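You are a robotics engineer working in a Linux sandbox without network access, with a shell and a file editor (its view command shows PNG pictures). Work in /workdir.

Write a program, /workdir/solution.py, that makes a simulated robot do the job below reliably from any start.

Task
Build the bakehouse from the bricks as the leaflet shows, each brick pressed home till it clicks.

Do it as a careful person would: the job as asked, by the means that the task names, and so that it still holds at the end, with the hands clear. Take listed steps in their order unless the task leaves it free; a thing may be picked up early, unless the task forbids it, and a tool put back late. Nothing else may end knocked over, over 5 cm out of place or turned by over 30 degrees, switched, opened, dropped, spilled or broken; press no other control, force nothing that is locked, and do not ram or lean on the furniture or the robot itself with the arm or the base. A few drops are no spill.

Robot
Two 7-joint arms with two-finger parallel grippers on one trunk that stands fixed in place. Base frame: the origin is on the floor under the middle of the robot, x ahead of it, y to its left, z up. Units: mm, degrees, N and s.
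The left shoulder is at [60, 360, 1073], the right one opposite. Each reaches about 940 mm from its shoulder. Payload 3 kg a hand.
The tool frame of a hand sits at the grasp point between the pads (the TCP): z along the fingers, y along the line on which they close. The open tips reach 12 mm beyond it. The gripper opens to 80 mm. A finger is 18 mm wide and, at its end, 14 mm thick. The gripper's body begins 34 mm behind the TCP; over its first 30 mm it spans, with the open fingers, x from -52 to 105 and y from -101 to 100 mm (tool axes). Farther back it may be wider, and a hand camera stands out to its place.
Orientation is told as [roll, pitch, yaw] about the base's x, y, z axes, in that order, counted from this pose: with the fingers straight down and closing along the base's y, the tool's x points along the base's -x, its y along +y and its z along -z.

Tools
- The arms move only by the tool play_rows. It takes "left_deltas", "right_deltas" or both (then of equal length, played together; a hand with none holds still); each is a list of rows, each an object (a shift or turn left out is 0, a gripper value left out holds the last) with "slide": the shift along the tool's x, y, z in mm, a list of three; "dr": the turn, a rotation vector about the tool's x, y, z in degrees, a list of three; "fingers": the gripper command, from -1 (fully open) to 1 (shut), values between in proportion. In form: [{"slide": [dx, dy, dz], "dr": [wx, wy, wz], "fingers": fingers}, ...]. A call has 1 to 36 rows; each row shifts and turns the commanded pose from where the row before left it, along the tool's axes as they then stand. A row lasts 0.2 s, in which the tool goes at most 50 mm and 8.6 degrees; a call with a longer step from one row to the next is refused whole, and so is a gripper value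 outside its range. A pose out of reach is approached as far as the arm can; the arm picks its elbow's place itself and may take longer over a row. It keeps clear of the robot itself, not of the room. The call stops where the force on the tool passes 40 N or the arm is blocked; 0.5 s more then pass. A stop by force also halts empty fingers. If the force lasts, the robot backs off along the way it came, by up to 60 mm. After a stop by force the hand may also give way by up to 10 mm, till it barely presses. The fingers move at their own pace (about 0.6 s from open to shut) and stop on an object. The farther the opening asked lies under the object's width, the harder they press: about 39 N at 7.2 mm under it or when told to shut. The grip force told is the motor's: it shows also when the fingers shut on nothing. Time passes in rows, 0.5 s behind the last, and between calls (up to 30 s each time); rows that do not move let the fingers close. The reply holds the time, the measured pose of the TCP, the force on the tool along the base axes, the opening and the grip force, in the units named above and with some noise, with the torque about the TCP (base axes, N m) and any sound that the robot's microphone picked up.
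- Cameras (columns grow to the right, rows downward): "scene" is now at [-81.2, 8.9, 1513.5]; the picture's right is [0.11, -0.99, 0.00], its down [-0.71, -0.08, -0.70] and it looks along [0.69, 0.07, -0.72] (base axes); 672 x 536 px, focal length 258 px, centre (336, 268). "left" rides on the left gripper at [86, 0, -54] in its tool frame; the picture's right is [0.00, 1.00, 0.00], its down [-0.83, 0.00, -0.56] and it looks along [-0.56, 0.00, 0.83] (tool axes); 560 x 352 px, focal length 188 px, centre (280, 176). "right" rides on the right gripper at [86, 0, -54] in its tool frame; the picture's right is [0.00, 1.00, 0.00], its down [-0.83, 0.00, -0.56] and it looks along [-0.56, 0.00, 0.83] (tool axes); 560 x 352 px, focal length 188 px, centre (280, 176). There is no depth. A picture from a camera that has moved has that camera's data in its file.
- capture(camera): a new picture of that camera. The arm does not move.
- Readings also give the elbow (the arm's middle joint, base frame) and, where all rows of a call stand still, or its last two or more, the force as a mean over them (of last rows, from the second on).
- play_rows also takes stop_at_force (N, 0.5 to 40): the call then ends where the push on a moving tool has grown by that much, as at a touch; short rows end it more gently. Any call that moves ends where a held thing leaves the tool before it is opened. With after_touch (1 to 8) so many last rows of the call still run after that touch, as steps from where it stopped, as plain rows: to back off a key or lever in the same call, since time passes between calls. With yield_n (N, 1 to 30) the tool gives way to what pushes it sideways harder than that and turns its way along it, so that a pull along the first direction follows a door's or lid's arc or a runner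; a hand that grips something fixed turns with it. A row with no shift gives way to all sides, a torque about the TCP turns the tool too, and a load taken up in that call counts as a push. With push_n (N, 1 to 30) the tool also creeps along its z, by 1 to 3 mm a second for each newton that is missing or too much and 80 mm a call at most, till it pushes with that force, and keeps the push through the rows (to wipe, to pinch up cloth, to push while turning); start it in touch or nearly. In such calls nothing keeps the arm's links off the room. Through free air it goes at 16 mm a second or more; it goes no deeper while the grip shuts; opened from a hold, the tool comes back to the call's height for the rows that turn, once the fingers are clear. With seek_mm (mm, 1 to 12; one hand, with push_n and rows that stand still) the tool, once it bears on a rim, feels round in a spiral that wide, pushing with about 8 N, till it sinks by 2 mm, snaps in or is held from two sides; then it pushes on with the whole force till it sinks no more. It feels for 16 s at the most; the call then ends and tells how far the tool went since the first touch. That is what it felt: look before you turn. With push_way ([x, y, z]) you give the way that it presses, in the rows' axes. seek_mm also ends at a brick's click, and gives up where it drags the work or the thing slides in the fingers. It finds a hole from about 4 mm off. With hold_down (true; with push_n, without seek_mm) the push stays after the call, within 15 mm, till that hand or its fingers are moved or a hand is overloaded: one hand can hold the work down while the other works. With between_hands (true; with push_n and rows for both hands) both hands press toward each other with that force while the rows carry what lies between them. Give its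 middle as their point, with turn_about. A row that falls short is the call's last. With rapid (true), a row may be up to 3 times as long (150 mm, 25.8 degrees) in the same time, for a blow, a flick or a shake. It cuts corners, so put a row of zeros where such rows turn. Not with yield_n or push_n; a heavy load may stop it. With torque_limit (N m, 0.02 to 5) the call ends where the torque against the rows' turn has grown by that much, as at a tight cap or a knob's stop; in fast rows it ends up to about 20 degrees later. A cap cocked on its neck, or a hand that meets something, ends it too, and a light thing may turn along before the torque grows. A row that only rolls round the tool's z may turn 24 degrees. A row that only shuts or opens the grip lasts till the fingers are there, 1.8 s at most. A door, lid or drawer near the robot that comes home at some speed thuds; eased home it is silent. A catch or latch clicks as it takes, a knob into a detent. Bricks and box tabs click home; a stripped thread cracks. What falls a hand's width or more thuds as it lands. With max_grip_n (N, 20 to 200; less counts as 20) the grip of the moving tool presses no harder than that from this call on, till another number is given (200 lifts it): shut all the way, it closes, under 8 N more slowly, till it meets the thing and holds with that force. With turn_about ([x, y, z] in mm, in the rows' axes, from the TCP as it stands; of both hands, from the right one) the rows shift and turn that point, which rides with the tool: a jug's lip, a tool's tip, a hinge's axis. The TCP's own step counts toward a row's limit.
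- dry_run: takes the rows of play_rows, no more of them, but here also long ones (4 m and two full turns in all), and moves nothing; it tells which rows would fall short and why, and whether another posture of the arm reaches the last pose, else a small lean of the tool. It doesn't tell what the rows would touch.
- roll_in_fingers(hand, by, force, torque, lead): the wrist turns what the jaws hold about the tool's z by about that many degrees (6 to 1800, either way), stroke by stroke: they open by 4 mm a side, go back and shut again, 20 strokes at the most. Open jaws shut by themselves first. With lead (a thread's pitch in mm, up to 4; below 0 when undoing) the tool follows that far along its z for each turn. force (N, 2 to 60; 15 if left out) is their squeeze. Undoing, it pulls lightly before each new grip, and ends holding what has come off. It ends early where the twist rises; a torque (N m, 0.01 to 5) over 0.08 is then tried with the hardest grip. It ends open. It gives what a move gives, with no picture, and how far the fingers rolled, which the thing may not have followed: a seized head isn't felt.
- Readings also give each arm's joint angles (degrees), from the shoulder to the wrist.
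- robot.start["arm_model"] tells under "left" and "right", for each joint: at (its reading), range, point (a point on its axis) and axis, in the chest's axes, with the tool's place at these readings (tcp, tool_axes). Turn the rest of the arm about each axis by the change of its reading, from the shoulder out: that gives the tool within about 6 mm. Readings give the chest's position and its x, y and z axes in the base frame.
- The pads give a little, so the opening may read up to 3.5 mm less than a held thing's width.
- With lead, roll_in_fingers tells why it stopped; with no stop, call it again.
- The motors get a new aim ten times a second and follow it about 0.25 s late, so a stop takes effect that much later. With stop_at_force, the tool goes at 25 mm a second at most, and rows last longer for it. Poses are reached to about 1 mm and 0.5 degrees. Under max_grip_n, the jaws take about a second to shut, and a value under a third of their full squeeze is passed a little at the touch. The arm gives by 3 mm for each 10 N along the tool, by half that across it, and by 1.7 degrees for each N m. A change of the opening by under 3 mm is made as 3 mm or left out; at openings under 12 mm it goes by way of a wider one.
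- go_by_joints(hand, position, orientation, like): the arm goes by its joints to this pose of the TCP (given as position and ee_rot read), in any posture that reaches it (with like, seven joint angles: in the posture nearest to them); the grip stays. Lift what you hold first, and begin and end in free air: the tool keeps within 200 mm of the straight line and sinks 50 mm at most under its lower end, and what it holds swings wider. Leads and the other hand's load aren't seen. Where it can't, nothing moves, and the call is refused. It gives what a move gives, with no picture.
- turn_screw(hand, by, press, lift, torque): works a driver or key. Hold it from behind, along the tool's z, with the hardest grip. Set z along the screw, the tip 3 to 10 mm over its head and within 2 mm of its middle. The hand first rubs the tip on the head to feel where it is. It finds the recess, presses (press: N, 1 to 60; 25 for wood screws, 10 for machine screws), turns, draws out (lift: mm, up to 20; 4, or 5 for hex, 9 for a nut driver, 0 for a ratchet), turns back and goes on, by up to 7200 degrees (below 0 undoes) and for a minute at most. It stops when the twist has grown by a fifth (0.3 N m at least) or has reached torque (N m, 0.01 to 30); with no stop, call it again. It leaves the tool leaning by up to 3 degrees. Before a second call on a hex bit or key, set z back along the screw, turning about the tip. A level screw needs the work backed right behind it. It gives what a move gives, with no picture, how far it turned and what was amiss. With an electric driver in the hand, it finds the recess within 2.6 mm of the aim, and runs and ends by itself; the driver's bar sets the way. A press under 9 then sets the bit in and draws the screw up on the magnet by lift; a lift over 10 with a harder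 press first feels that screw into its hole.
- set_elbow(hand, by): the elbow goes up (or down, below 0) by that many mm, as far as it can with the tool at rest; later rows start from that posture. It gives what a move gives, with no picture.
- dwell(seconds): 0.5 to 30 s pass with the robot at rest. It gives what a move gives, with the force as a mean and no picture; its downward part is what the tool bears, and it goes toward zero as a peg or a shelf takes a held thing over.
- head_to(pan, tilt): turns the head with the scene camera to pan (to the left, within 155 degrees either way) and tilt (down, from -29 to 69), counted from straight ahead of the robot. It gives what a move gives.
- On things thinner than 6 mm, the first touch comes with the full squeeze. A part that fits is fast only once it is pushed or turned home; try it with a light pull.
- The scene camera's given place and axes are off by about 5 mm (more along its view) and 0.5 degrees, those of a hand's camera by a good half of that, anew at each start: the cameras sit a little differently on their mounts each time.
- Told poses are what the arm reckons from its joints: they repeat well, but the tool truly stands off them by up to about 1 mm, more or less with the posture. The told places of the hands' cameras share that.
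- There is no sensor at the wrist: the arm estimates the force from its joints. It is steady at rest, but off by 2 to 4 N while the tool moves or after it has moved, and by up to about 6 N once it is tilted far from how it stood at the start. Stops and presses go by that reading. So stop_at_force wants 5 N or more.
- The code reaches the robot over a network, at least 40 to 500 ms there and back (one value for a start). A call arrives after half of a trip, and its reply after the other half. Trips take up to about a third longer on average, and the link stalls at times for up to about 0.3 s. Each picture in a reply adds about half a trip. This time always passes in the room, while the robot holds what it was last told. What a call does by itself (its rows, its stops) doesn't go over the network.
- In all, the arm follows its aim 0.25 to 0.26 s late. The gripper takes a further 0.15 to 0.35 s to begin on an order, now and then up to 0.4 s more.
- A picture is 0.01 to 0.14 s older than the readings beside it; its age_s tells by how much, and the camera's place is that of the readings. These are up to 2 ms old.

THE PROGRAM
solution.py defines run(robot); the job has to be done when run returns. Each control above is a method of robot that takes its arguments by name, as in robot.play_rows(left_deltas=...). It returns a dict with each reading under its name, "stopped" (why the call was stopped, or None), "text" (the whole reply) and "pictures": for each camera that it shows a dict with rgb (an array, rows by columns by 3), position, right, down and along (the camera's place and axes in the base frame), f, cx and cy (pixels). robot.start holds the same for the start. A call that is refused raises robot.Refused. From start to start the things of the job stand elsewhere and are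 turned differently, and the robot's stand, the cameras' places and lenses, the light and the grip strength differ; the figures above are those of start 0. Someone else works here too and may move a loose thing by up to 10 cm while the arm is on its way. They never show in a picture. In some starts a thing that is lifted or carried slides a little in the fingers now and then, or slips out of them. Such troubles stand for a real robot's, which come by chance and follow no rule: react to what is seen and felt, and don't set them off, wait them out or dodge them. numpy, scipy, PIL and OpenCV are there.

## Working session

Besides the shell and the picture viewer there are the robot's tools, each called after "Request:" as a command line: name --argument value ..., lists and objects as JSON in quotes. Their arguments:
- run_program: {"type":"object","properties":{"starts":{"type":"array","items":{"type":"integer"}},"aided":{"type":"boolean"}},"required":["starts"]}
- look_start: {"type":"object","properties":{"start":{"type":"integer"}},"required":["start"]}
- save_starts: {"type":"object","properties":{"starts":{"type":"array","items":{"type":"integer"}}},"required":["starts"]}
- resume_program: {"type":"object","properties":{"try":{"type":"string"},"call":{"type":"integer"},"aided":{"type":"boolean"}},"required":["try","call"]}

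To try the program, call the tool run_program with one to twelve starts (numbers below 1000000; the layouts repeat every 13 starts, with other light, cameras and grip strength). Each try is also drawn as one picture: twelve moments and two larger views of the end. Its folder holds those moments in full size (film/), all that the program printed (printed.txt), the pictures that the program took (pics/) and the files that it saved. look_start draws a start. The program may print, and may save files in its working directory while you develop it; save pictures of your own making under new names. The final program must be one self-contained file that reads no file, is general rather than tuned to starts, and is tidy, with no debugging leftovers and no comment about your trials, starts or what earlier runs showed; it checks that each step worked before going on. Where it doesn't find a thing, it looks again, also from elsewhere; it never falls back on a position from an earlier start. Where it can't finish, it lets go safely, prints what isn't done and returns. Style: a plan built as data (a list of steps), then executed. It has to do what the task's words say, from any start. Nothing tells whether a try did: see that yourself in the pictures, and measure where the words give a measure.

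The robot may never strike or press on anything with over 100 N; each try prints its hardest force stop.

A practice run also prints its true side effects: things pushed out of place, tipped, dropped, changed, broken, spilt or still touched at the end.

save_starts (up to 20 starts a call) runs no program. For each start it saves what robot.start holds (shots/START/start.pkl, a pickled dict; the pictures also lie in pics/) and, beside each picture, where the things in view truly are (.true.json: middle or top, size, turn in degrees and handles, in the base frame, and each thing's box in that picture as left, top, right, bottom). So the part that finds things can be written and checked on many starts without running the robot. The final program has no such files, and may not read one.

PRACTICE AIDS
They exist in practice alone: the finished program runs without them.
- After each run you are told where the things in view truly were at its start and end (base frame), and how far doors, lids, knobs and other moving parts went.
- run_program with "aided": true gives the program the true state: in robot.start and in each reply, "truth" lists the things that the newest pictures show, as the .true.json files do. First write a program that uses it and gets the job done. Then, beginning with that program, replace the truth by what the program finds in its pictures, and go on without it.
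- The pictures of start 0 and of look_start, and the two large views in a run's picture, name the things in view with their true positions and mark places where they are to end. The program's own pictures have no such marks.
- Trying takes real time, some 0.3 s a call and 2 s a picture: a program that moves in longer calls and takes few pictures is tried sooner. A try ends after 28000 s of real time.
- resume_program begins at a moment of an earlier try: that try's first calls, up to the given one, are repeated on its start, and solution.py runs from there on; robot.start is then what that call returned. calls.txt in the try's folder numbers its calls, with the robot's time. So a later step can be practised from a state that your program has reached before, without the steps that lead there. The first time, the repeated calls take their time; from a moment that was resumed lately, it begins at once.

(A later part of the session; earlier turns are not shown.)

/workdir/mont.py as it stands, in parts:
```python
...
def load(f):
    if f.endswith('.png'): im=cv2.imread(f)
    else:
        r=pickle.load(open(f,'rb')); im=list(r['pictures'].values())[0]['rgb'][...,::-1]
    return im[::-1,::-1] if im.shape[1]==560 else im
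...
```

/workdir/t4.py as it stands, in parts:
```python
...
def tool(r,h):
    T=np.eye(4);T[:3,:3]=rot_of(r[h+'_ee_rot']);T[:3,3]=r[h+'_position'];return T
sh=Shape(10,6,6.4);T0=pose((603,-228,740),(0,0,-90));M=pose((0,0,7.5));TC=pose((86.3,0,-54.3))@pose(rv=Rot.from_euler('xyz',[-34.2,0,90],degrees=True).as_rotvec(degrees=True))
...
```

View /workdir/pics/a.png

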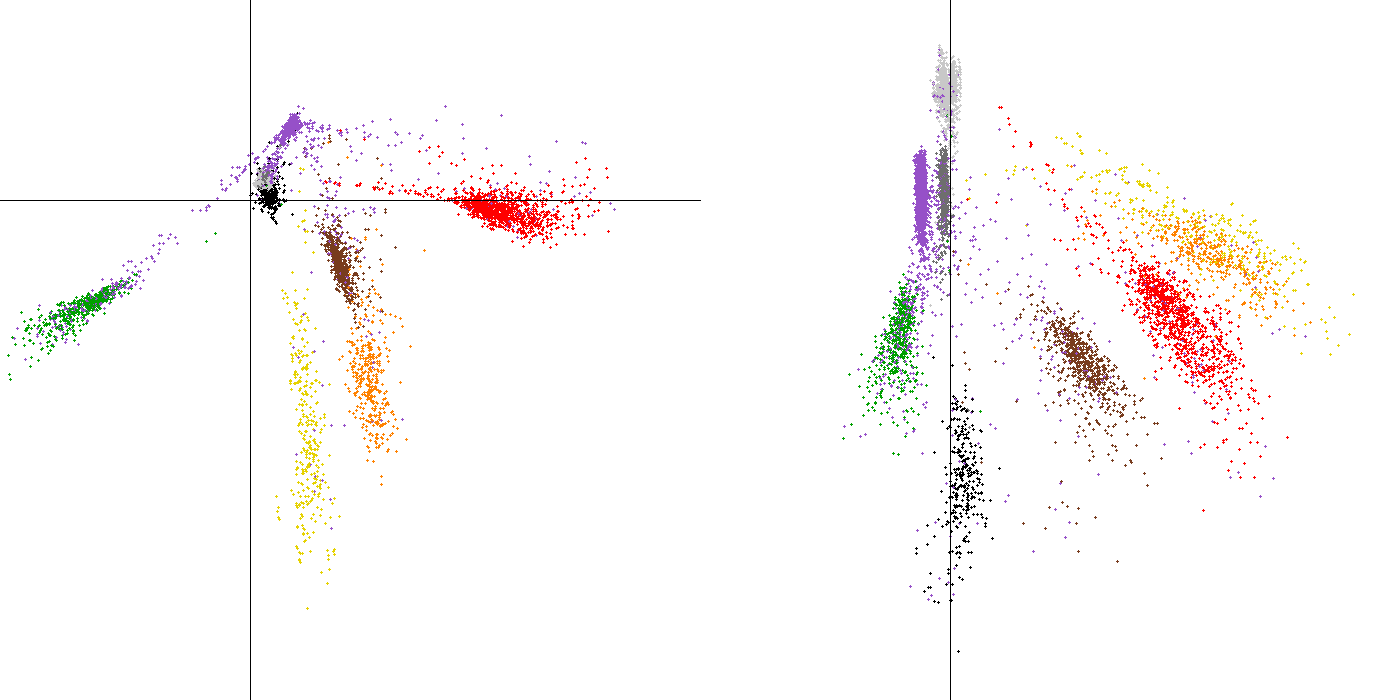

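```bash
mkdir -p /workdir/src && cd /workdir/src && cat > a_model.py <<'E'
"""Builds the brick bakehouse of the leaflet with two arms and their hand cameras.

Units are mm and degrees. A pose is a 4 x 4 matrix. A part's frame sits in the middle of its
underside, x along its length (down the slope, if it has one) and z up.
"""
from collections import namedtuple

import cv2
import numpy as np
from scipy.optimize import least_squares
from scipy.spatial.transform import Rotation

# ------------------------------------------------------------------------------------------
# Geometry


def pose(xyz=(0, 0, 0), turn=(0, 0, 0)):
    matrix = np.eye(4)
    matrix[:3, :3] = Rotation.from_rotvec(turn, degrees=True).as_matrix()
    matrix[:3, 3] = xyz
    return matrix


def flat(x, y, z, yaw=0.0):
    return pose((x, y, z), (0, 0, yaw))


def six(matrix):
    """A pose as its shift and its rotation vector."""
    return np.r_[matrix[:3, 3], Rotation.from_matrix(matrix[:3, :3]).as_rotvec(degrees=True)]


def shifted(matrix, by):
    return pose(by) @ matrix


def carry(matrix, points):
    return np.asarray(points, float) @ matrix[:3, :3].T + matrix[:3, 3]


def yaw_of(matrix):
    return np.degrees(np.arctan2(matrix[1, 0], matrix[0, 0]))


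def wrap(angle, period=360.0):
    return (angle + period / 2) % period - period / 2


def corners(xs, ys, zs):
    return np.array([(x, y, z) for x in xs for y in ys for z in zs], float)


def hull(points):
    return cv2.convexHull(np.asarray(points, np.float32)[:, :2].copy())[:, 0]


inv = np.linalg.inv
norm = np.linalg.norm

# ------------------------------------------------------------------------------------------
# The parts

PITCH, BRICK, PLATE, PLAY, LIP = 16.0, 19.2, 6.4, 0.2, 3.4
STUD_HEIGHT, STUD_RADIUS, HOLE_RADIUS, HOLE_DEPTH = 4.2, 4.68, 2.85, 3.8
TOP, SIDES, SLANT, STUD_WALLS, STUD_TOP, HOLE_WALL, HOLE_FLOOR, SHADES = 0, 1, 5, 6, 10, 11, 12, 13
CIRCLE = np.array([(np.cos(a), np.sin(a), 0) for a in np.linspace(0, 2 * np.pi, 17)])


class Solid:
    """Faces in drawing order, each with the number of the shade it takes."""

    def __init__(self):
        self.faces = []
        self.holes = np.zeros((0, 3))

    def add(self, polygons, shade):
        polygons = np.array(polygons, float)
        normal = np.cross(polygons[0], np.roll(polygons[0], -1, 0)).sum(0)
        self.faces.append((polygons, normal, shade))

    def add_prism(self, profile, y0, y1):
        """A profile in x and z, anticlockwise, drawn out along y."""
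        edges = list(zip(profile, profile[1:] + profile[:1]))
        for (x0, z0), (x1, z1) in sorted(edges, key=lambda e: -e[1][0] + e[0][0]):
            shade = (SIDES + 2 + (z1 > z0) if x0 == x1 else TOP if z0 == z1 and x1 < x0 else SLANT)
            self.add([[(x0, y0, z0), (x0, y1, z0), (x1, y1, z1), (x1, y0, z1)]], shade)
        self.add([[(x, y0, z) for x, z in profile]], SIDES)
        self.add([[(x, y1, z) for x, z in profile[::-1]]], SIDES + 1)
        return self

    def add_cylinders(self, feet, radius, height, wall_shade, top_shade):
        rim, up = feet[:, None] + CIRCLE * radius, np.array([0, 0, height])
        for i in range(16):
            self.add(np.stack([rim[:, i], rim[:, i + 1], rim[:, i + 1] + up, rim[:, i] + up], 1),
                     wall_shade + i // 4)
        self.add(rim[:, :-1] + up, top_shade)


class Kind(Solid):
    """One kind of part: its looks and its measures."""

    def __init__(self, name, colour, long, wide, height, form="block"):
        super().__init__()
        self.name, self.colour, self.height, self.form = name, colour, height, form
        self.half = a, b = long * PITCH / 2 - PLAY, wide * PITCH / 2 - PLAY
        self.period = 360 if form == "slope" else 90 if long == wide else 180
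        columns = 1 if form == "slope" else long
        studs = np.array([((i - (long - 1) / 2) * PITCH, (j - (wide - 1) / 2) * PITCH, height)
                          for i in range(columns) for j in range(wide)])
        if form == "round":
            self.add_cylinders(np.zeros((1, 3)), a, height, SIDES, TOP)
        else:
            profile = [(-a, 0), (a, 0), (a, height), (-a, height)]
            if form == "slope":
                profile[2:3] = [(a, LIP), (PITCH - PLAY - a, height)]
            if form == "arch":
                profile[1:1] = [(-32 * np.cos(t), 12.8 * np.sin(t)) for t in np.linspace(0, np.pi, 11)]
            self.add_prism(profile, -b, b)
        self.add_cylinders(studs, STUD_RADIUS, STUD_HEIGHT, STUD_WALLS, STUD_TOP)
        self.holes = studs + (0, 0, STUD_HEIGHT)
        self.add(self.holes[:, None] + CIRCLE[:-1] * HOLE_RADIUS, HOLE_WALL)
        self.points = np.unique(np.concatenate([p.reshape(-1, 3) for p, _, _ in self.faces]), axis=0)
        self.box = corners((-a, a), (-b, b), (0, height + STUD_HEIGHT))


BASE = Kind("green base plate", "green", 10, 6, PLATE)
ORANGE = Kind("orange plate", "orange", 2, 2, PLATE)
GREY = Kind("grey brick", "grey", 2, 2, BRICK)
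ARCH = Kind("white arch", "white", 6, 2, BRICK, "arch")
WHITE = Kind("white brick", "white", 2, 2, BRICK)
BEAM = Kind("long brown plate", "brown", 8, 2, PLATE)
RED = Kind("red brick", "red", 2, 2, BRICK)
ROOF = Kind("red slope", "red", 3, 2, BRICK, "slope")
BLACK = Kind("black brick", "black", 2, 2, BRICK)
BROWN = Kind("brown brick", "brown", 2, 2, BRICK)
ROUND = Kind("white round brick", "white", 1, 1, BRICK, "round")
YELLOW = Kind("yellow slope", "yellow", 2, 2, BRICK, "slope")
KINDS = [BASE, ORANGE, GREY, ARCH, WHITE, BEAM, RED, ROOF, BLACK, BROWN, ROUND, YELLOW]

E
cat > b_vision.py <<'E'
# ------------------------------------------------------------------------------------------
# Pictures

CAMERA_IN_TOOL = pose((86.3, 0, -54.1)) @ pose(turn=(0, 0, 90)) @ pose(turn=(-34.2, 0, 0))
UNSEEN, TABLE, GREENISH, NEUTRAL, REDDISH, WARM = range(6)
FAMILY = {"green": GREENISH, "white": NEUTRAL, "grey": NEUTRAL, "black": NEUTRAL, "red": REDDISH,
          "brown": WARM, "orange": WARM, "yellow": WARM}
FINE = 4  # drawings are made this many times finer than the picture


def blur(image, sigma):
    return cv2.GaussianBlur(image, (0, 0), sigma)


def disc(radius):
    return cv2.getStructuringElement(cv2.MORPH_ELLIPSE, (2 * int(radius) + 1,) * 2)


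def finger_pieces(width):
    """Convex pieces that cover both fingers, in the tool frame."""
    pieces = []
    for side in (-1, 1):
        def ys(inner, outer):
            return side * (width / 2 + inner), side * (width / 2 + outer)
        pieces += [corners((-9.5, 9.5), ys(0, 14.5), (-5.5, 13)),
                   np.r_[corners((-10, 10), ys(8, 15), (-5,)), corners((-12, 12), ys(17, 27), (-22,))],
                   corners((-12, 12), ys(10, 27), (-40, -19))]
    return pieces


class View:
    """A hand camera's picture, with its pixels sorted into colour families."""

    def __init__(self, picture, mount, width):
        self.rgb = picture["rgb"].astype(np.float32)
        self.focal, self.centre = picture["f"], np.array([picture["cx"], picture["cy"]])
        self.size = np.array(self.rgb.shape[1::-1])
        axes = np.stack([picture["right"], picture["down"], picture["along"]], 1)
        self.told = pose(picture["position"], Rotation.from_matrix(axes).as_rotvec(degrees=True))
        self.tool = self.told @ inv(CAMERA_IN_TOOL)
        self.width = width
        self.use_mount(mount)
        self.sort_colours()

    def use_mount(self, mount):
        self.camera = self.told @ mount
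        self.eye = self.camera[:3, 3]
        self.from_base = inv(self.camera)
        pieces = finger_pieces(self.width) + [corners((-22, 22), (-105, 105), (-45, -31))]
        self.hand = self.cover([carry(self.tool, piece) for piece in pieces], 3)

    def project(self, points):
        seen = carry(self.from_base, points)
        return seen[..., :2] / np.maximum(seen[..., 2:], 5) * self.focal + self.centre

    def on_plane(self, pixels, z):
        flat_rays = (np.asarray(pixels, float) - self.centre) / self.focal
        rays = np.concatenate([flat_rays, np.ones_like(flat_rays[..., :1])], -1) @ self.camera[:3, :3].T
        return self.eye + rays * (z - self.eye[2]) / np.minimum(rays[..., 2:], -1e-3)

    def cover(self, pieces, margin=0):
        """The pixels that convex pieces (points in the base frame) cover."""
        mask = np.zeros(self.size[::-1], np.uint8)
        for piece in pieces:
            cv2.fillConvexPoly(mask, np.round((hull(self.project(piece)) - 0.5) * 8).astype(np.int32), 1, shift=3)
        return cv2.dilate(mask, disc(margin)) > 0

    def sort_colours(self):
        """The purple table top serves as the reference that takes the colour cast out."""
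        smooth = blur(self.rgb, 0.8)
        red, green, blue = np.log(smooth + 8).transpose(2, 0, 1)
        purple = ((red + blue) / 2 - green > 0.14) & (blue > green + 0.03) & (red < blue + 0.35) & ~self.hand
        reference = np.median(smooth[purple], 0) if purple.sum() > 500 else (118, 96, 133)
        self.logs = np.log(smooth / np.float32(reference) * np.float32((120, 90, 150)) + 8)
        a, b = self.chroma(self.logs)
        self.family = np.select(
            [(0.45 * a + 0.89 * b > 0.21) & (a < 0.45) & (a > -0.05), a < -0.16, np.hypot(a, b) < 0.27, b > -0.45 * a],
            [TABLE, GREENISH, NEUTRAL, REDDISH], WARM).astype(np.uint8)

    @staticmethod
    def chroma(logs):
        return logs[..., 0] - logs[..., 1] - 0.09, logs[..., 2] - logs[..., 1] - 0.13

    def colour_of(self, mask, family):
        """The name of the colour of a patch of one family."""
        logs = self.logs[mask]
        if family == NEUTRAL:
            light = logs.mean(1)
            return "white" if np.percentile(light, 70) > 5.12 else "grey" if np.percentile(light, 35) > 3.95 else "black"
        if family == WARM:
            a, b = self.chroma(np.median(logs, 0))
            return "brown" if np.median(logs[:, 0]) < 4.85 else "yellow" if a < -0.33 * b else "orange"
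        return "green" if family == GREENISH else "red"

    def from_above(self, image, z, origin, shape, step):
        """An image laid out on the level z: columns run along x, rows along y."""
        grid = np.array([[step, 0, origin[0]], [0, step, origin[1]], [0, 0, z], [0, 0, 1]])
        lens = np.array([[self.focal, 0, self.centre[0] - 0.5], [0, self.focal, self.centre[1] - 0.5], [0, 0, 1]])
        to_pixels = lens @ self.from_base[:3] @ grid
        laid = cv2.warpPerspective(image.astype(np.float32), to_pixels, shape,
                                   flags=cv2.INTER_LINEAR | cv2.WARP_INVERSE_MAP)
        columns, rows = np.meshgrid(np.arange(shape[0]), np.arange(shape[1]))
        return laid * (to_pixels[2, 0] * columns + to_pixels[2, 1] * rows + to_pixels[2, 2] > 1)


def match_outline(view, kind, evidence, guess, radius, yaws, step):
    """The place near a guessed pose, and the yaw, at which a part's outline covers the most evidence."""
    level = guess[2, 3] + kind.height / 2
    middle = guess[:2, 3]
    outlines = []
    for yaw in yaws:
        rays = carry(flat(0, 0, 0, yaw - yaw_of(guess)) @ shifted(guess, -guess[:3, 3]), kind.points)
        rays += guess[:3, 3] - view.eye
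        outlines.append(hull(view.eye + rays * (level - view.eye[2]) / rays[:, 2:]) - middle)
    inner = int(min(np.abs(np.concatenate(outlines)).max(), 200) / step) + 2
    reach = int(radius / step) + 1
    laid = view.from_above(evidence, level, middle - (inner + reach) * step, (2 * (inner + reach) + 1,) * 2, step)
    best = (-np.inf, guess)
    for yaw, outline in zip(yaws, outlines):
        stamp = np.zeros((2 * inner + 1,) * 2, np.uint8)
        cv2.fillConvexPoly(stamp, np.round((outline / step + inner) * 8).astype(np.int32), 1, shift=3)
        scores = cv2.matchTemplate(laid, stamp.astype(np.float32), cv2.TM_CCORR)
        top = scores.max()
        if top > best[0]:
            rows, columns = np.nonzero(scores >= top - 0.002 * abs(top))
            place = middle + (np.array([columns.mean(), rows.mean()]) - reach) * step
            best = (top, flat(*place, guess[2, 3], yaw - yaw_of(guess)) @ shifted(guess, -guess[:3, 3]))
    return best[1]


def fit_outline(view, kind, evidence, guess, radius, yaw_range):
    """Outline matching, coarse and then fine."""
    coarse = np.clip(norm(kind.half) / 25, 1, 2)
    turn = np.clip(200 / norm(kind.half), 2, 8)
    spans = [(radius, np.arange(-yaw_range, yaw_range + 1e-6, turn), coarse),
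             (4, np.linspace(-turn, turn, 7), coarse / 2), (2, np.linspace(-turn, turn, 5) / 3, 0.5)]
    for radius, turns, step in spans:
        guess = match_outline(view, kind, evidence, guess, radius,
                              yaw_of(guess) + (np.zeros(1) if kind.form == "round" else turns), step)
    return guess


def draw(canvas, solid, placed, focal, centre, first_shade):
    """Paints a solid's shade numbers; placed is its pose in the camera frame."""
    def paint(polygons, shade):
        seen = carry(placed, polygons)
        seen = seen[seen[..., 2].min(1) > 10]
        if len(seen):
            pixels = (seen[..., :2] / seen[..., 2:] * focal + centre) * FINE - 0.5
            cv2.fillPoly(canvas, list(np.round(pixels * 16).astype(np.int32)), int(first_shade + shade), shift=4)

    eye = inv(placed)[:3, 3]
    for polygons, normal, shade in solid.faces:
        facing = (eye - polygons[:, 0]) @ normal > 0
        if facing.any():
            paint(polygons[facing], shade)
    sight = eye - solid.holes
    slip = sight[:, :2] * HOLE_DEPTH / (np.abs(sight[:, 2:]) + HOLE_DEPTH)
    shows = (norm(slip, axis=1) < 1.9 * HOLE_RADIUS) & (sight[:, 2] > 0)
    if shows.any():
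        slip = slip[shows]
        angles = (np.arctan2(slip[:, 1:], slip[:, :1])
                  + np.arccos(norm(slip, axis=1, keepdims=True) / 2 / HOLE_RADIUS) * np.linspace(-1, 1, 7))
        arc = np.stack([np.cos(angles), np.sin(angles)], -1) * HOLE_RADIUS
        floor = np.concatenate([arc, slip[:, None] - arc[:, 1:-1]], 1)
        paint(solid.holes[shows][:, None] + np.pad(floor, ((0, 0), (0, 0), (0, 1))), HOLE_FLOOR)


Fit = namedtuple("Fit", "pose information misfit")


def fit_looks(view, group, guess, leeway, scales=(1.4, 0.9, 0.7, 0.7), behind=(), hidden=None, prior=None):
    """Refines the pose of a rigid group of parts until its drawing matches the picture.

    group lists (kind, pose in the group), behind lists (solid, pose in the base frame) in drawing
    order. leeway gives the spread of the six pose values about the prior (0 holds one fixed).
    The faces' colours are fitted too, and only local contrast counts, so shadows and glare do not.
    """
    leeway = np.array(leeway, float)
    free = np.flatnonzero(leeway)
    prior = guess if prior is None else prior
    points = np.concatenate([carry(at, kind.box) for kind, at in group])
    pixels = view.project(carry(guess, points))
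    low = np.clip(pixels.min(0) - 12, 0, view.size - 24).astype(int)
    high = np.clip(pixels.max(0) + 12, low + 24, view.size).astype(int)
    window = np.s_[low[1]:high[1], low[0]:high[0]]
    size = tuple(int(n) for n in high - low)
    usable = ~(view.hand if hidden is None else hidden)[window]
    eye = carry(inv(guess), view.eye)
    group = sorted(group, key=lambda part: (round(part[1][2, 3]), -norm(part[1][:3, 3] - eye)))
    backdrop = np.zeros((size[1] * FINE, size[0] * FINE), np.uint8)
    for i, (solid, at) in enumerate(behind):
        draw(backdrop, solid, view.from_base @ at, view.focal, view.centre - low, 1 + i * SHADES)
    own = 1 + len(behind) * SHADES
    mm_per_pixel = norm(eye - points.mean(0)) / view.focal
    nudges = 0.6 * mm_per_pixel * np.r_[np.ones(3), np.full(3, 57.3 / norm(points, axis=1).mean())]

    def drawing(at):
        canvas = backdrop.copy()
        for i, (kind, local) in enumerate(group):
            draw(canvas, kind, view.from_base @ at @ local, view.focal, view.centre - low, own + i * SHADES)
        return canvas

    def shrunk(image):
        return cv2.resize(image, size, interpolation=cv2.INTER_AREA).astype(np.float32)

    result = Fit(guess, np.zeros((6, 6)), 1.0)
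    for scale in scales:
        soft = np.hypot(scale, 0.6)
        canvas = drawing(result.pose)
        seen = blur(view.rgb[window], scale)
        near = cv2.dilate(shrunk(cv2.compare(canvas, own, cv2.CMP_GE)), disc(2 * scale + 2)) > 0
        near &= usable
        if near.sum() < 40:
            return Fit(guess, np.zeros((6, 6)), 1.0)
        shades = np.flatnonzero(cv2.calcHist([canvas], [0], None, [256], [0, 256]))
        shares = np.stack([blur(shrunk(cv2.compare(canvas, int(s), cv2.CMP_EQ)), soft)[near] / 255 for s in shades], 1)
        kernel = (int(6 * soft + 2) | 1,) * 2
        weight = near.astype(np.float32)[..., None]

        def local_mean(image):
            def spread(values):
                return cv2.blur(cv2.blur(values, kernel), kernel).reshape(values.shape)
            return spread(image * weight) / (spread(weight) + 1e-4)

        for _ in range(2):
            weighted = shares * weight[near]
            means = weighted.T @ seen[near] / (weighted.sum(0)[:, None] + 1e-6)
            colours = np.linalg.solve(weighted.T @ shares + 0.3 * np.eye(len(shades)),
                                      weighted.T @ seen[near] + 0.3 * means)
            model = np.zeros_like(seen)
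            model[near] = shares @ colours
            seen_detail, model_detail = seen - local_mean(seen), model - local_mean(model)
            gain = np.clip((local_mean(seen_detail * model_detail) + 10) / (local_mean(model_detail ** 2) + 10), 0, 3)
            residual = seen_detail - gain * model_detail
            error = local_mean((residual ** 2).sum(-1, keepdims=True))
            weight = near[..., None] / (1 + error / (3 * np.median(error[near]) + 4))
        palette = np.zeros((256, 1, 3), np.uint8)
        palette[shades, 0] = np.clip(0.8 * colours + 20, 0, 255)
        slopes = []
        for i in free:
            nudge = np.eye(6)[i] * nudges[i] * soft
            ahead, back = (shrunk(cv2.applyColorMap(drawing(result.pose @ pose(d[:3], d[3:])), palette))
                           for d in (nudge, -nudge))
            change = blur(ahead - back, soft) / (0.8 * 2 * nudge[i])
            slopes.append((gain * (change - local_mean(change)))[near].ravel())
        slopes, weights, errors = np.array(slopes, float), np.repeat(weight[near], 3), residual[near].ravel()
        weights = weights / (np.average(errors ** 2, weights=weights) * 12 * np.pi * soft ** 2 + 1e-6)
        information = np.zeros((6, 6))
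        information[np.ix_(free, free)] = (slopes * weights) @ slopes.T
        stiffness = leeway[free] ** -2
        step = np.zeros(6)
        step[free] = np.linalg.solve(information[np.ix_(free, free)] + np.diag(stiffness),
                                     slopes @ (weights * errors) - stiffness * six(inv(prior) @ result.pose)[free])
        misfit = np.sqrt((errors ** 2).sum() / ((seen_detail[near] ** 2).sum() + 1e-6))
        result = Fit(result.pose @ pose(step[:3], step[3:]), information, misfit)
    return result


Sighting = namedtuple("Sighting", "kind pose score outline distance")


def sight_parts(view, table, hidden=None, around=None, radius=np.inf):
    """The patches on the table in one picture, each with the part that fits it (None if none does)."""
    hidden = view.hand if hidden is None else hidden | view.hand
    hidden = np.pad(hidden[1:-1, 1:-1], 1, constant_values=True)
    sightings = []
    for family in (GREENISH, NEUTRAL, REDDISH, WARM):
        mask = ((view.family == family) & ~hidden).astype(np.uint8)
        mask = cv2.morphologyEx(cv2.morphologyEx(mask, cv2.MORPH_CLOSE, disc(1)), cv2.MORPH_OPEN, disc(2))
        for contour in cv2.findContours(mask, cv2.RETR_EXTERNAL, cv2.CHAIN_APPROX_SIMPLE)[0]:
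            outline = hull(view.on_plane(contour[:, 0] + 0.5, table + 10))
            middle = (outline.max(0) + outline.min(0)) / 2
            distance = norm(np.r_[middle, table] - view.eye)
            if (not 120 < cv2.contourArea(outline) < 24000 or np.ptp(outline, axis=0).max() > 230
                    or distance > 2.4 * (view.eye[2] - table)
                    or (around is not None and norm(middle - around[:2]) > radius)):
                continue
            patch = cv2.drawContours(np.zeros_like(mask), [contour], 0, 1, -1)
            rim = (cv2.dilate(patch, disc(5)) > cv2.dilate(patch, disc(2))) & ~hidden
            if (view.family[rim] == TABLE).sum() < 0.4 * rim.sum() or not rim.any():
                continue
            cut = (cv2.dilate(patch, disc(2))[hidden]).any()
            patch = patch > 0
            colour = view.colour_of(patch & (view.family == family), family)
            evidence = np.where(patch, 1, np.where(hidden, 0, np.where(view.family == TABLE, -1, -0.5)))
            best = Sighting(None, flat(*middle, table), 0.0, outline, distance)
            for kind in KINDS:
                if kind.colour == colour and not cut:
                    at = fit_outline(view, kind, evidence, flat(*middle, table), 12, kind.period / 2)
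                    drawn = view.cover([carry(at, kind.points)])
                    score = (drawn & patch).sum() / (drawn | patch).sum()
                    if score > max(best.score, 0.6):
                        best = Sighting(kind, at, score, outline, distance)
            sightings.append(best)
    return sightings

E
cd ..; cat > dev.py <<'E'
import glob,pickle,json,time,sys
exec(''.join(open(f).read() for f in sorted(glob.glob('/workdir/src/[a-y]_*.py'))))
np.set_printoptions(precision=2,suppress=True,linewidth=170)
TN={'green base plate':BASE,'orange two-by-two building plate':ORANGE,'grey two-by-two brick':GREY,'white two-by-six arch brick':ARCH,'white two-by-two brick':WHITE,'brown two-by-eight building plate':BEAM,'red two-by-two brick':RED,'red two-by-three sloped brick':ROOF,'black two-by-two brick':BLACK,'brown two-by-two brick':BROWN,'white round brick':ROUND,'yellow two-by-two sloped brick':YELLOW}
def truth(s):
    d={}
    for c in ['scene','left','right']:
        for t in json.load(open(f'/workdir/shots/{s}/pics/000_{c}.true.json'))['things']: d[(t['name'],tuple(t['centre']))]=t
    return [t for t in d.values() if t['name'] in TN]
FC=np.array([(0,0,0),(150,80,120),(0,180,0),(200,200,200),(0,0,255),(0,160,255)],np.uint8)
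def overlay(view,parts=(),sc=1,fam=False,col=(0,255,255)):
    im=FC[view.family] if fam else view.rgb[...,::-1].astype(np.uint8).copy()
    im=cv2.resize(im,None,fx=sc,fy=sc,interpolation=cv2.INTER_NEAREST if fam else cv2.INTER_CUBIC)
    for c in cv2.findContours(view.hand.astype(np.uint8),cv2.RETR_LIST,cv2.CHAIN_APPROX_SIMPLE)[0]: cv2.polylines(im,[((c+.5)*sc).astype(np.int32)],True,(255,200,0),1)
    for kind,at in parts:
        eye=carry(inv(at),view.eye)
        for P,n,sh in kind.faces:
            if sh in (6,7,8,9,11): continue
            for p in P[(eye-P[:,0])@n>0]: cv2.polylines(im,[np.round((view.project(carry(at,p))*sc-.5)*16).astype(np.int32)],True,col,1,cv2.LINE_AA,4)
    return np.ascontiguousarray(im[::-1,::-1])
def tile(ims,cols,name='/workdir/pics/a.png'):
    h=max(i.shape[0] for i in ims);w=max(i.shape[1] for i in ims)
    ims=[np.pad(i,((0,h-i.shape[0]),(0,w-i.shape[1]),(0,0))) for i in ims]
    while len(ims)%cols: ims.append(ims[0]*0)
    cv2.imwrite(name,np.vstack([np.hstack(ims[i:i+cols]) for i in range(0,len(ims),cols)]))
E
cat > t5.py <<'E'
from dev import *
ims=[];bad=0;tot=0;sc={};t0=time.time();err=[]
for s in range(int(sys.argv[1]),int(sys.argv[2])):
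    st=pickle.load(open(f'shots/{s}/start.pkl','rb'));tr=truth(s)
    for c in ('left','right'):
        v=View(st['pictures'][c],np.eye(4),80);S=sight_parts(v,740)
        for q in S:
            if q.kind is None: continue
            t=min(tr,key=lambda t:norm(t['centre'][:2]-q.pose[:2,3]));d=norm(t['centre'][:2]-q.pose[:2,3]);tot+=1
            dy=wrap(yaw_of(q.pose)-t['yaw'],q.kind.period) if q.kind is not ROUND else 0
            if TN[t['name']] is not q.kind or d>14 or abs(dy)>12: bad+=1;print(s,c,q.kind.name,'|',t['name'],round(d,1),round(dy),round(q.score,2),round(q.distance))
            else: sc.setdefault(q.kind.name,[]).append(q.score);err.append((d,abs(dy)))
        if len(ims)<6: ims+=[overlay(v,[(q.kind,q.pose) for q in S if q.kind],1.5),overlay(v,[],1.5,True)]
print(bad,tot,time.time()-t0,np.mean(err,0),{k:(len(x),round(min(x),2),round(np.median(x),2)) for k,x in sc.items()});tile(ims,2)
E
python3 t5.py 0 13 | sed 's/np.float64//g' | tail -50
```

```text
0 left grey brick | grey two-by-two brick 4.6 -18 0.82 767
2 right black brick | black two-by-two brick 3.3 23 0.6 441
2 right red slope | red two-by-three sloped brick 3.0 -179 0.89 397
4 right white brick | white two-by-two brick 5.7 -14 0.89 543
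5 left grey brick | grey two-by-two brick 17.4 -4 0.89 683
5 left red brick | red two-by-two brick 14.3 8 0.91 651
5 left red brick | red two-by-three sloped brick 8.2 6 0.9 451
9 left orange plate | yellow two-by-two sloped brick 5.1 -29 0.85 822
9 right white brick | white two-by-two brick 25.8 4 0.93 738
10 left white arch | white two-by-six arch brick 15.6 0 0.94 612
10 left yellow slope | yellow two-by-two sloped brick 19.0 -6 0.8 727
11 right red brick | red two-by-three sloped brick 14.1 -10 0.94 523
11 right red slope | red two-by-three sloped brick 11.2 173 0.87 384
12 right white brick | white two-by-two brick 14.9 1 0.91 684
14 256 21.290271282196045 [4.13 2.42] {'green base plate': (14, (0.9), (0.95)), 'white round brick': (24, (0.79), (0.9)), 'white brick': (46, (0.88), (0.94)), 'grey brick': (39, (0.73), (0.83)), 'red brick': (21, (0.91), (0.94)), 'red slope': (39, (0.87), (0.91)), 'orange plate': (16, (0.6), (0.68)), 'long brown plate': (11, (0.6), (0.65)), 'yellow slope': (19, (0.78), (0.92)), 'white arch': (13, (0.83), (0.88))}
```

View /workdir/pics/a.png

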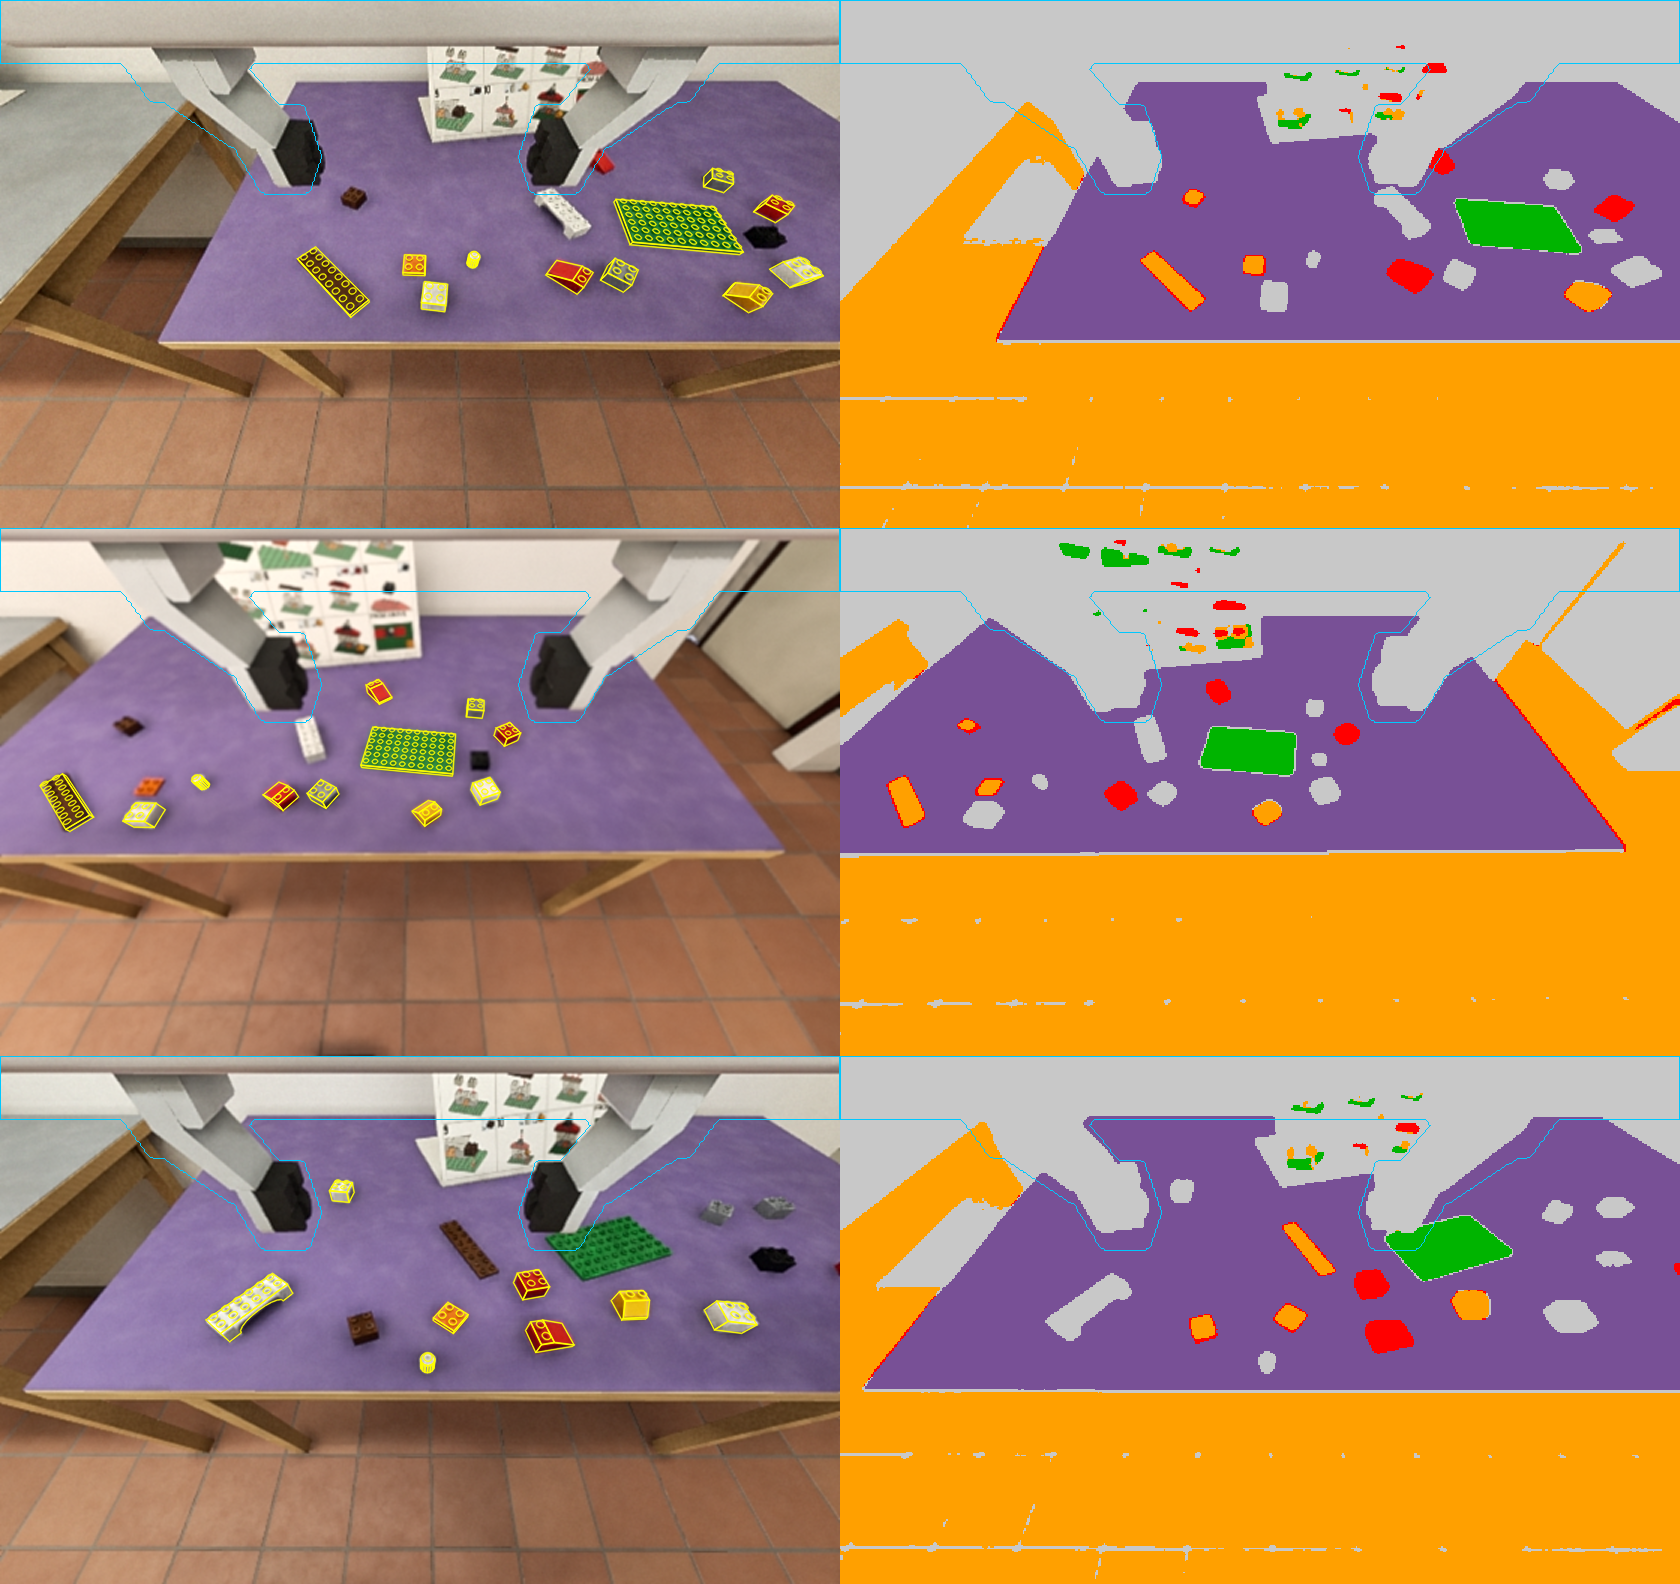

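```bash
cd /workdir && ls && cat src/a_model.py
```

```text
col.py
colrows.pkl
dev.py
geo.py
gm.py
lib0.py
mont.py
pics
rectleaf.py
runs
shots
solution.py
src
start0
t1.py
t2.py
t3.py
t4.py
t5.py
vis0.py
"""Builds the brick bakehouse of the leaflet with two arms and their hand cameras.

Units are mm and degrees. A pose is a 4 x 4 matrix. A part's frame sits in the middle of its
underside, x along its length (down the slope, if it has one) and z up.
"""
from collections import namedtuple

import cv2
import numpy as np
from scipy.optimize import least_squares
from scipy.spatial.transform import Rotation

# ------------------------------------------------------------------------------------------
# Geometry


def pose(xyz=(0, 0, 0), turn=(0, 0, 0)):
    matrix = np.eye(4)
    matrix[:3, :3] = Rotation.from_rotvec(turn, degrees=True).as_matrix()
    matrix[:3, 3] = xyz
    return matrix


def flat(x, y, z, yaw=0.0):
    return pose((x, y, z), (0, 0, yaw))


def six(matrix):
    """A pose as its shift and its rotation vector."""
    return np.r_[matrix[:3, 3], Rotation.from_matrix(matrix[:3, :3]).as_rotvec(degrees=True)]


def shifted(matrix, by):
    return pose(by) @ matrix


def carry(matrix, points):
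    return np.asarray(points, float) @ matrix[:3, :3].T + matrix[:3, 3]


def yaw_of(matrix):
    return np.degrees(np.arctan2(matrix[1, 0], matrix[0, 0]))


def wrap(angle, period=360.0):
    return (angle + period / 2) % period - period / 2


def corners(xs, ys, zs):
    return np.array([(x, y, z) for x in xs for y in ys for z in zs], float)


def hull(points):
    return cv2.convexHull(np.asarray(points, np.float32)[:, :2].copy())[:, 0]


inv = np.linalg.inv
norm = np.linalg.norm

# ------------------------------------------------------------------------------------------
# The parts

PITCH, BRICK, PLATE, PLAY, LIP = 16.0, 19.2, 6.4, 0.2, 3.4
STUD_HEIGHT, STUD_RADIUS, HOLE_RADIUS, HOLE_DEPTH = 4.2, 4.68, 2.85, 3.8
TOP, SIDES, SLANT, STUD_WALLS, STUD_TOP, HOLE_WALL, HOLE_FLOOR, SHADES = 0, 1, 5, 6, 10, 11, 12, 13
CIRCLE = np.array([(np.cos(a), np.sin(a), 0) for a in np.linspace(0, 2 * np.pi, 17)])


class Solid:
    """Faces in drawing order, each with the number of the shade it takes."""

    def __init__(self):
        self.faces = []
        self.holes = np.zeros((0, 3))

    def add(self, polygons, shade):
        polygons = np.array(polygons, float)
        normal = np.cross(polygons[0], np.roll(polygons[0], -1, 0)).sum(0)
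        self.faces.append((polygons, normal, shade))

    def add_prism(self, profile, y0, y1):
        """A profile in x and z, anticlockwise, drawn out along y."""
        edges = list(zip(profile, profile[1:] + profile[:1]))
        for (x0, z0), (x1, z1) in sorted(edges, key=lambda e: -e[1][0] + e[0][0]):
            shade = (SIDES + 2 + (z1 > z0) if x0 == x1 else TOP if z0 == z1 and x1 < x0 else SLANT)
            self.add([[(x0, y0, z0), (x0, y1, z0), (x1, y1, z1), (x1, y0, z1)]], shade)
        self.add([[(x, y0, z) for x, z in profile]], SIDES)
        self.add([[(x, y1, z) for x, z in profile[::-1]]], SIDES + 1)
        return self

    def add_cylinders(self, feet, radius, height, wall_shade, top_shade):
        rim, up = feet[:, None] + CIRCLE * radius, np.array([0, 0, height])
        for i in range(16):
            self.add(np.stack([rim[:, i], rim[:, i + 1], rim[:, i + 1] + up, rim[:, i] + up], 1),
                     wall_shade + i // 4)
        self.add(rim[:, :-1] + up, top_shade)


class Kind(Solid):
    """One kind of part: its looks and its measures."""

    def __init__(self, name, colour, long, wide, height, form="block"):
        super().__init__()
        self.name, self.colour, self.height, self.form = name, colour, height, form
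        self.half = a, b = long * PITCH / 2 - PLAY, wide * PITCH / 2 - PLAY
        self.period = 360 if form == "slope" else 90 if long == wide else 180
        columns = 1 if form == "slope" else long
        studs = np.array([((i - (long - 1) / 2) * PITCH, (j - (wide - 1) / 2) * PITCH, height)
                          for i in range(columns) for j in range(wide)])
        if form == "round":
            self.add_cylinders(np.zeros((1, 3)), a, height, SIDES, TOP)
        else:
            profile = [(-a, 0), (a, 0), (a, height), (-a, height)]
            if form == "slope":
                profile[2:3] = [(a, LIP), (PITCH - PLAY - a, height)]
            if form == "arch":
                profile[1:1] = [(-32 * np.cos(t), 12.8 * np.sin(t)) for t in np.linspace(0, np.pi, 11)]
            self.add_prism(profile, -b, b)
        self.add_cylinders(studs, STUD_RADIUS, STUD_HEIGHT, STUD_WALLS, STUD_TOP)
        self.holes = studs + (0, 0, STUD_HEIGHT)
        self.add(self.holes[:, None] + CIRCLE[:-1] * HOLE_RADIUS, HOLE_WALL)
        self.points = np.unique(np.concatenate([p.reshape(-1, 3) for p, _, _ in self.faces]), axis=0)
        self.box = corners((-a, a), (-b, b), (0, height + STUD_HEIGHT))


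BASE = Kind("green base plate", "green", 10, 6, PLATE)
ORANGE = Kind("orange plate", "orange", 2, 2, PLATE)
GREY = Kind("grey brick", "grey", 2, 2, BRICK)
ARCH = Kind("white arch", "white", 6, 2, BRICK, "arch")
WHITE = Kind("white brick", "white", 2, 2, BRICK)
BEAM = Kind("long brown plate", "brown", 8, 2, PLATE)
RED = Kind("red brick", "red", 2, 2, BRICK)
ROOF = Kind("red slope", "red", 3, 2, BRICK, "slope")
BLACK = Kind("black brick", "black", 2, 2, BRICK)
BROWN = Kind("brown brick", "brown", 2, 2, BRICK)
ROUND = Kind("white round brick", "white", 1, 1, BRICK, "round")
YELLOW = Kind("yellow slope", "yellow", 2, 2, BRICK, "slope")
KINDS = [BASE, ORANGE, GREY, ARCH, WHITE, BEAM, RED, ROOF, BLACK, BROWN, ROUND, YELLOW]
```

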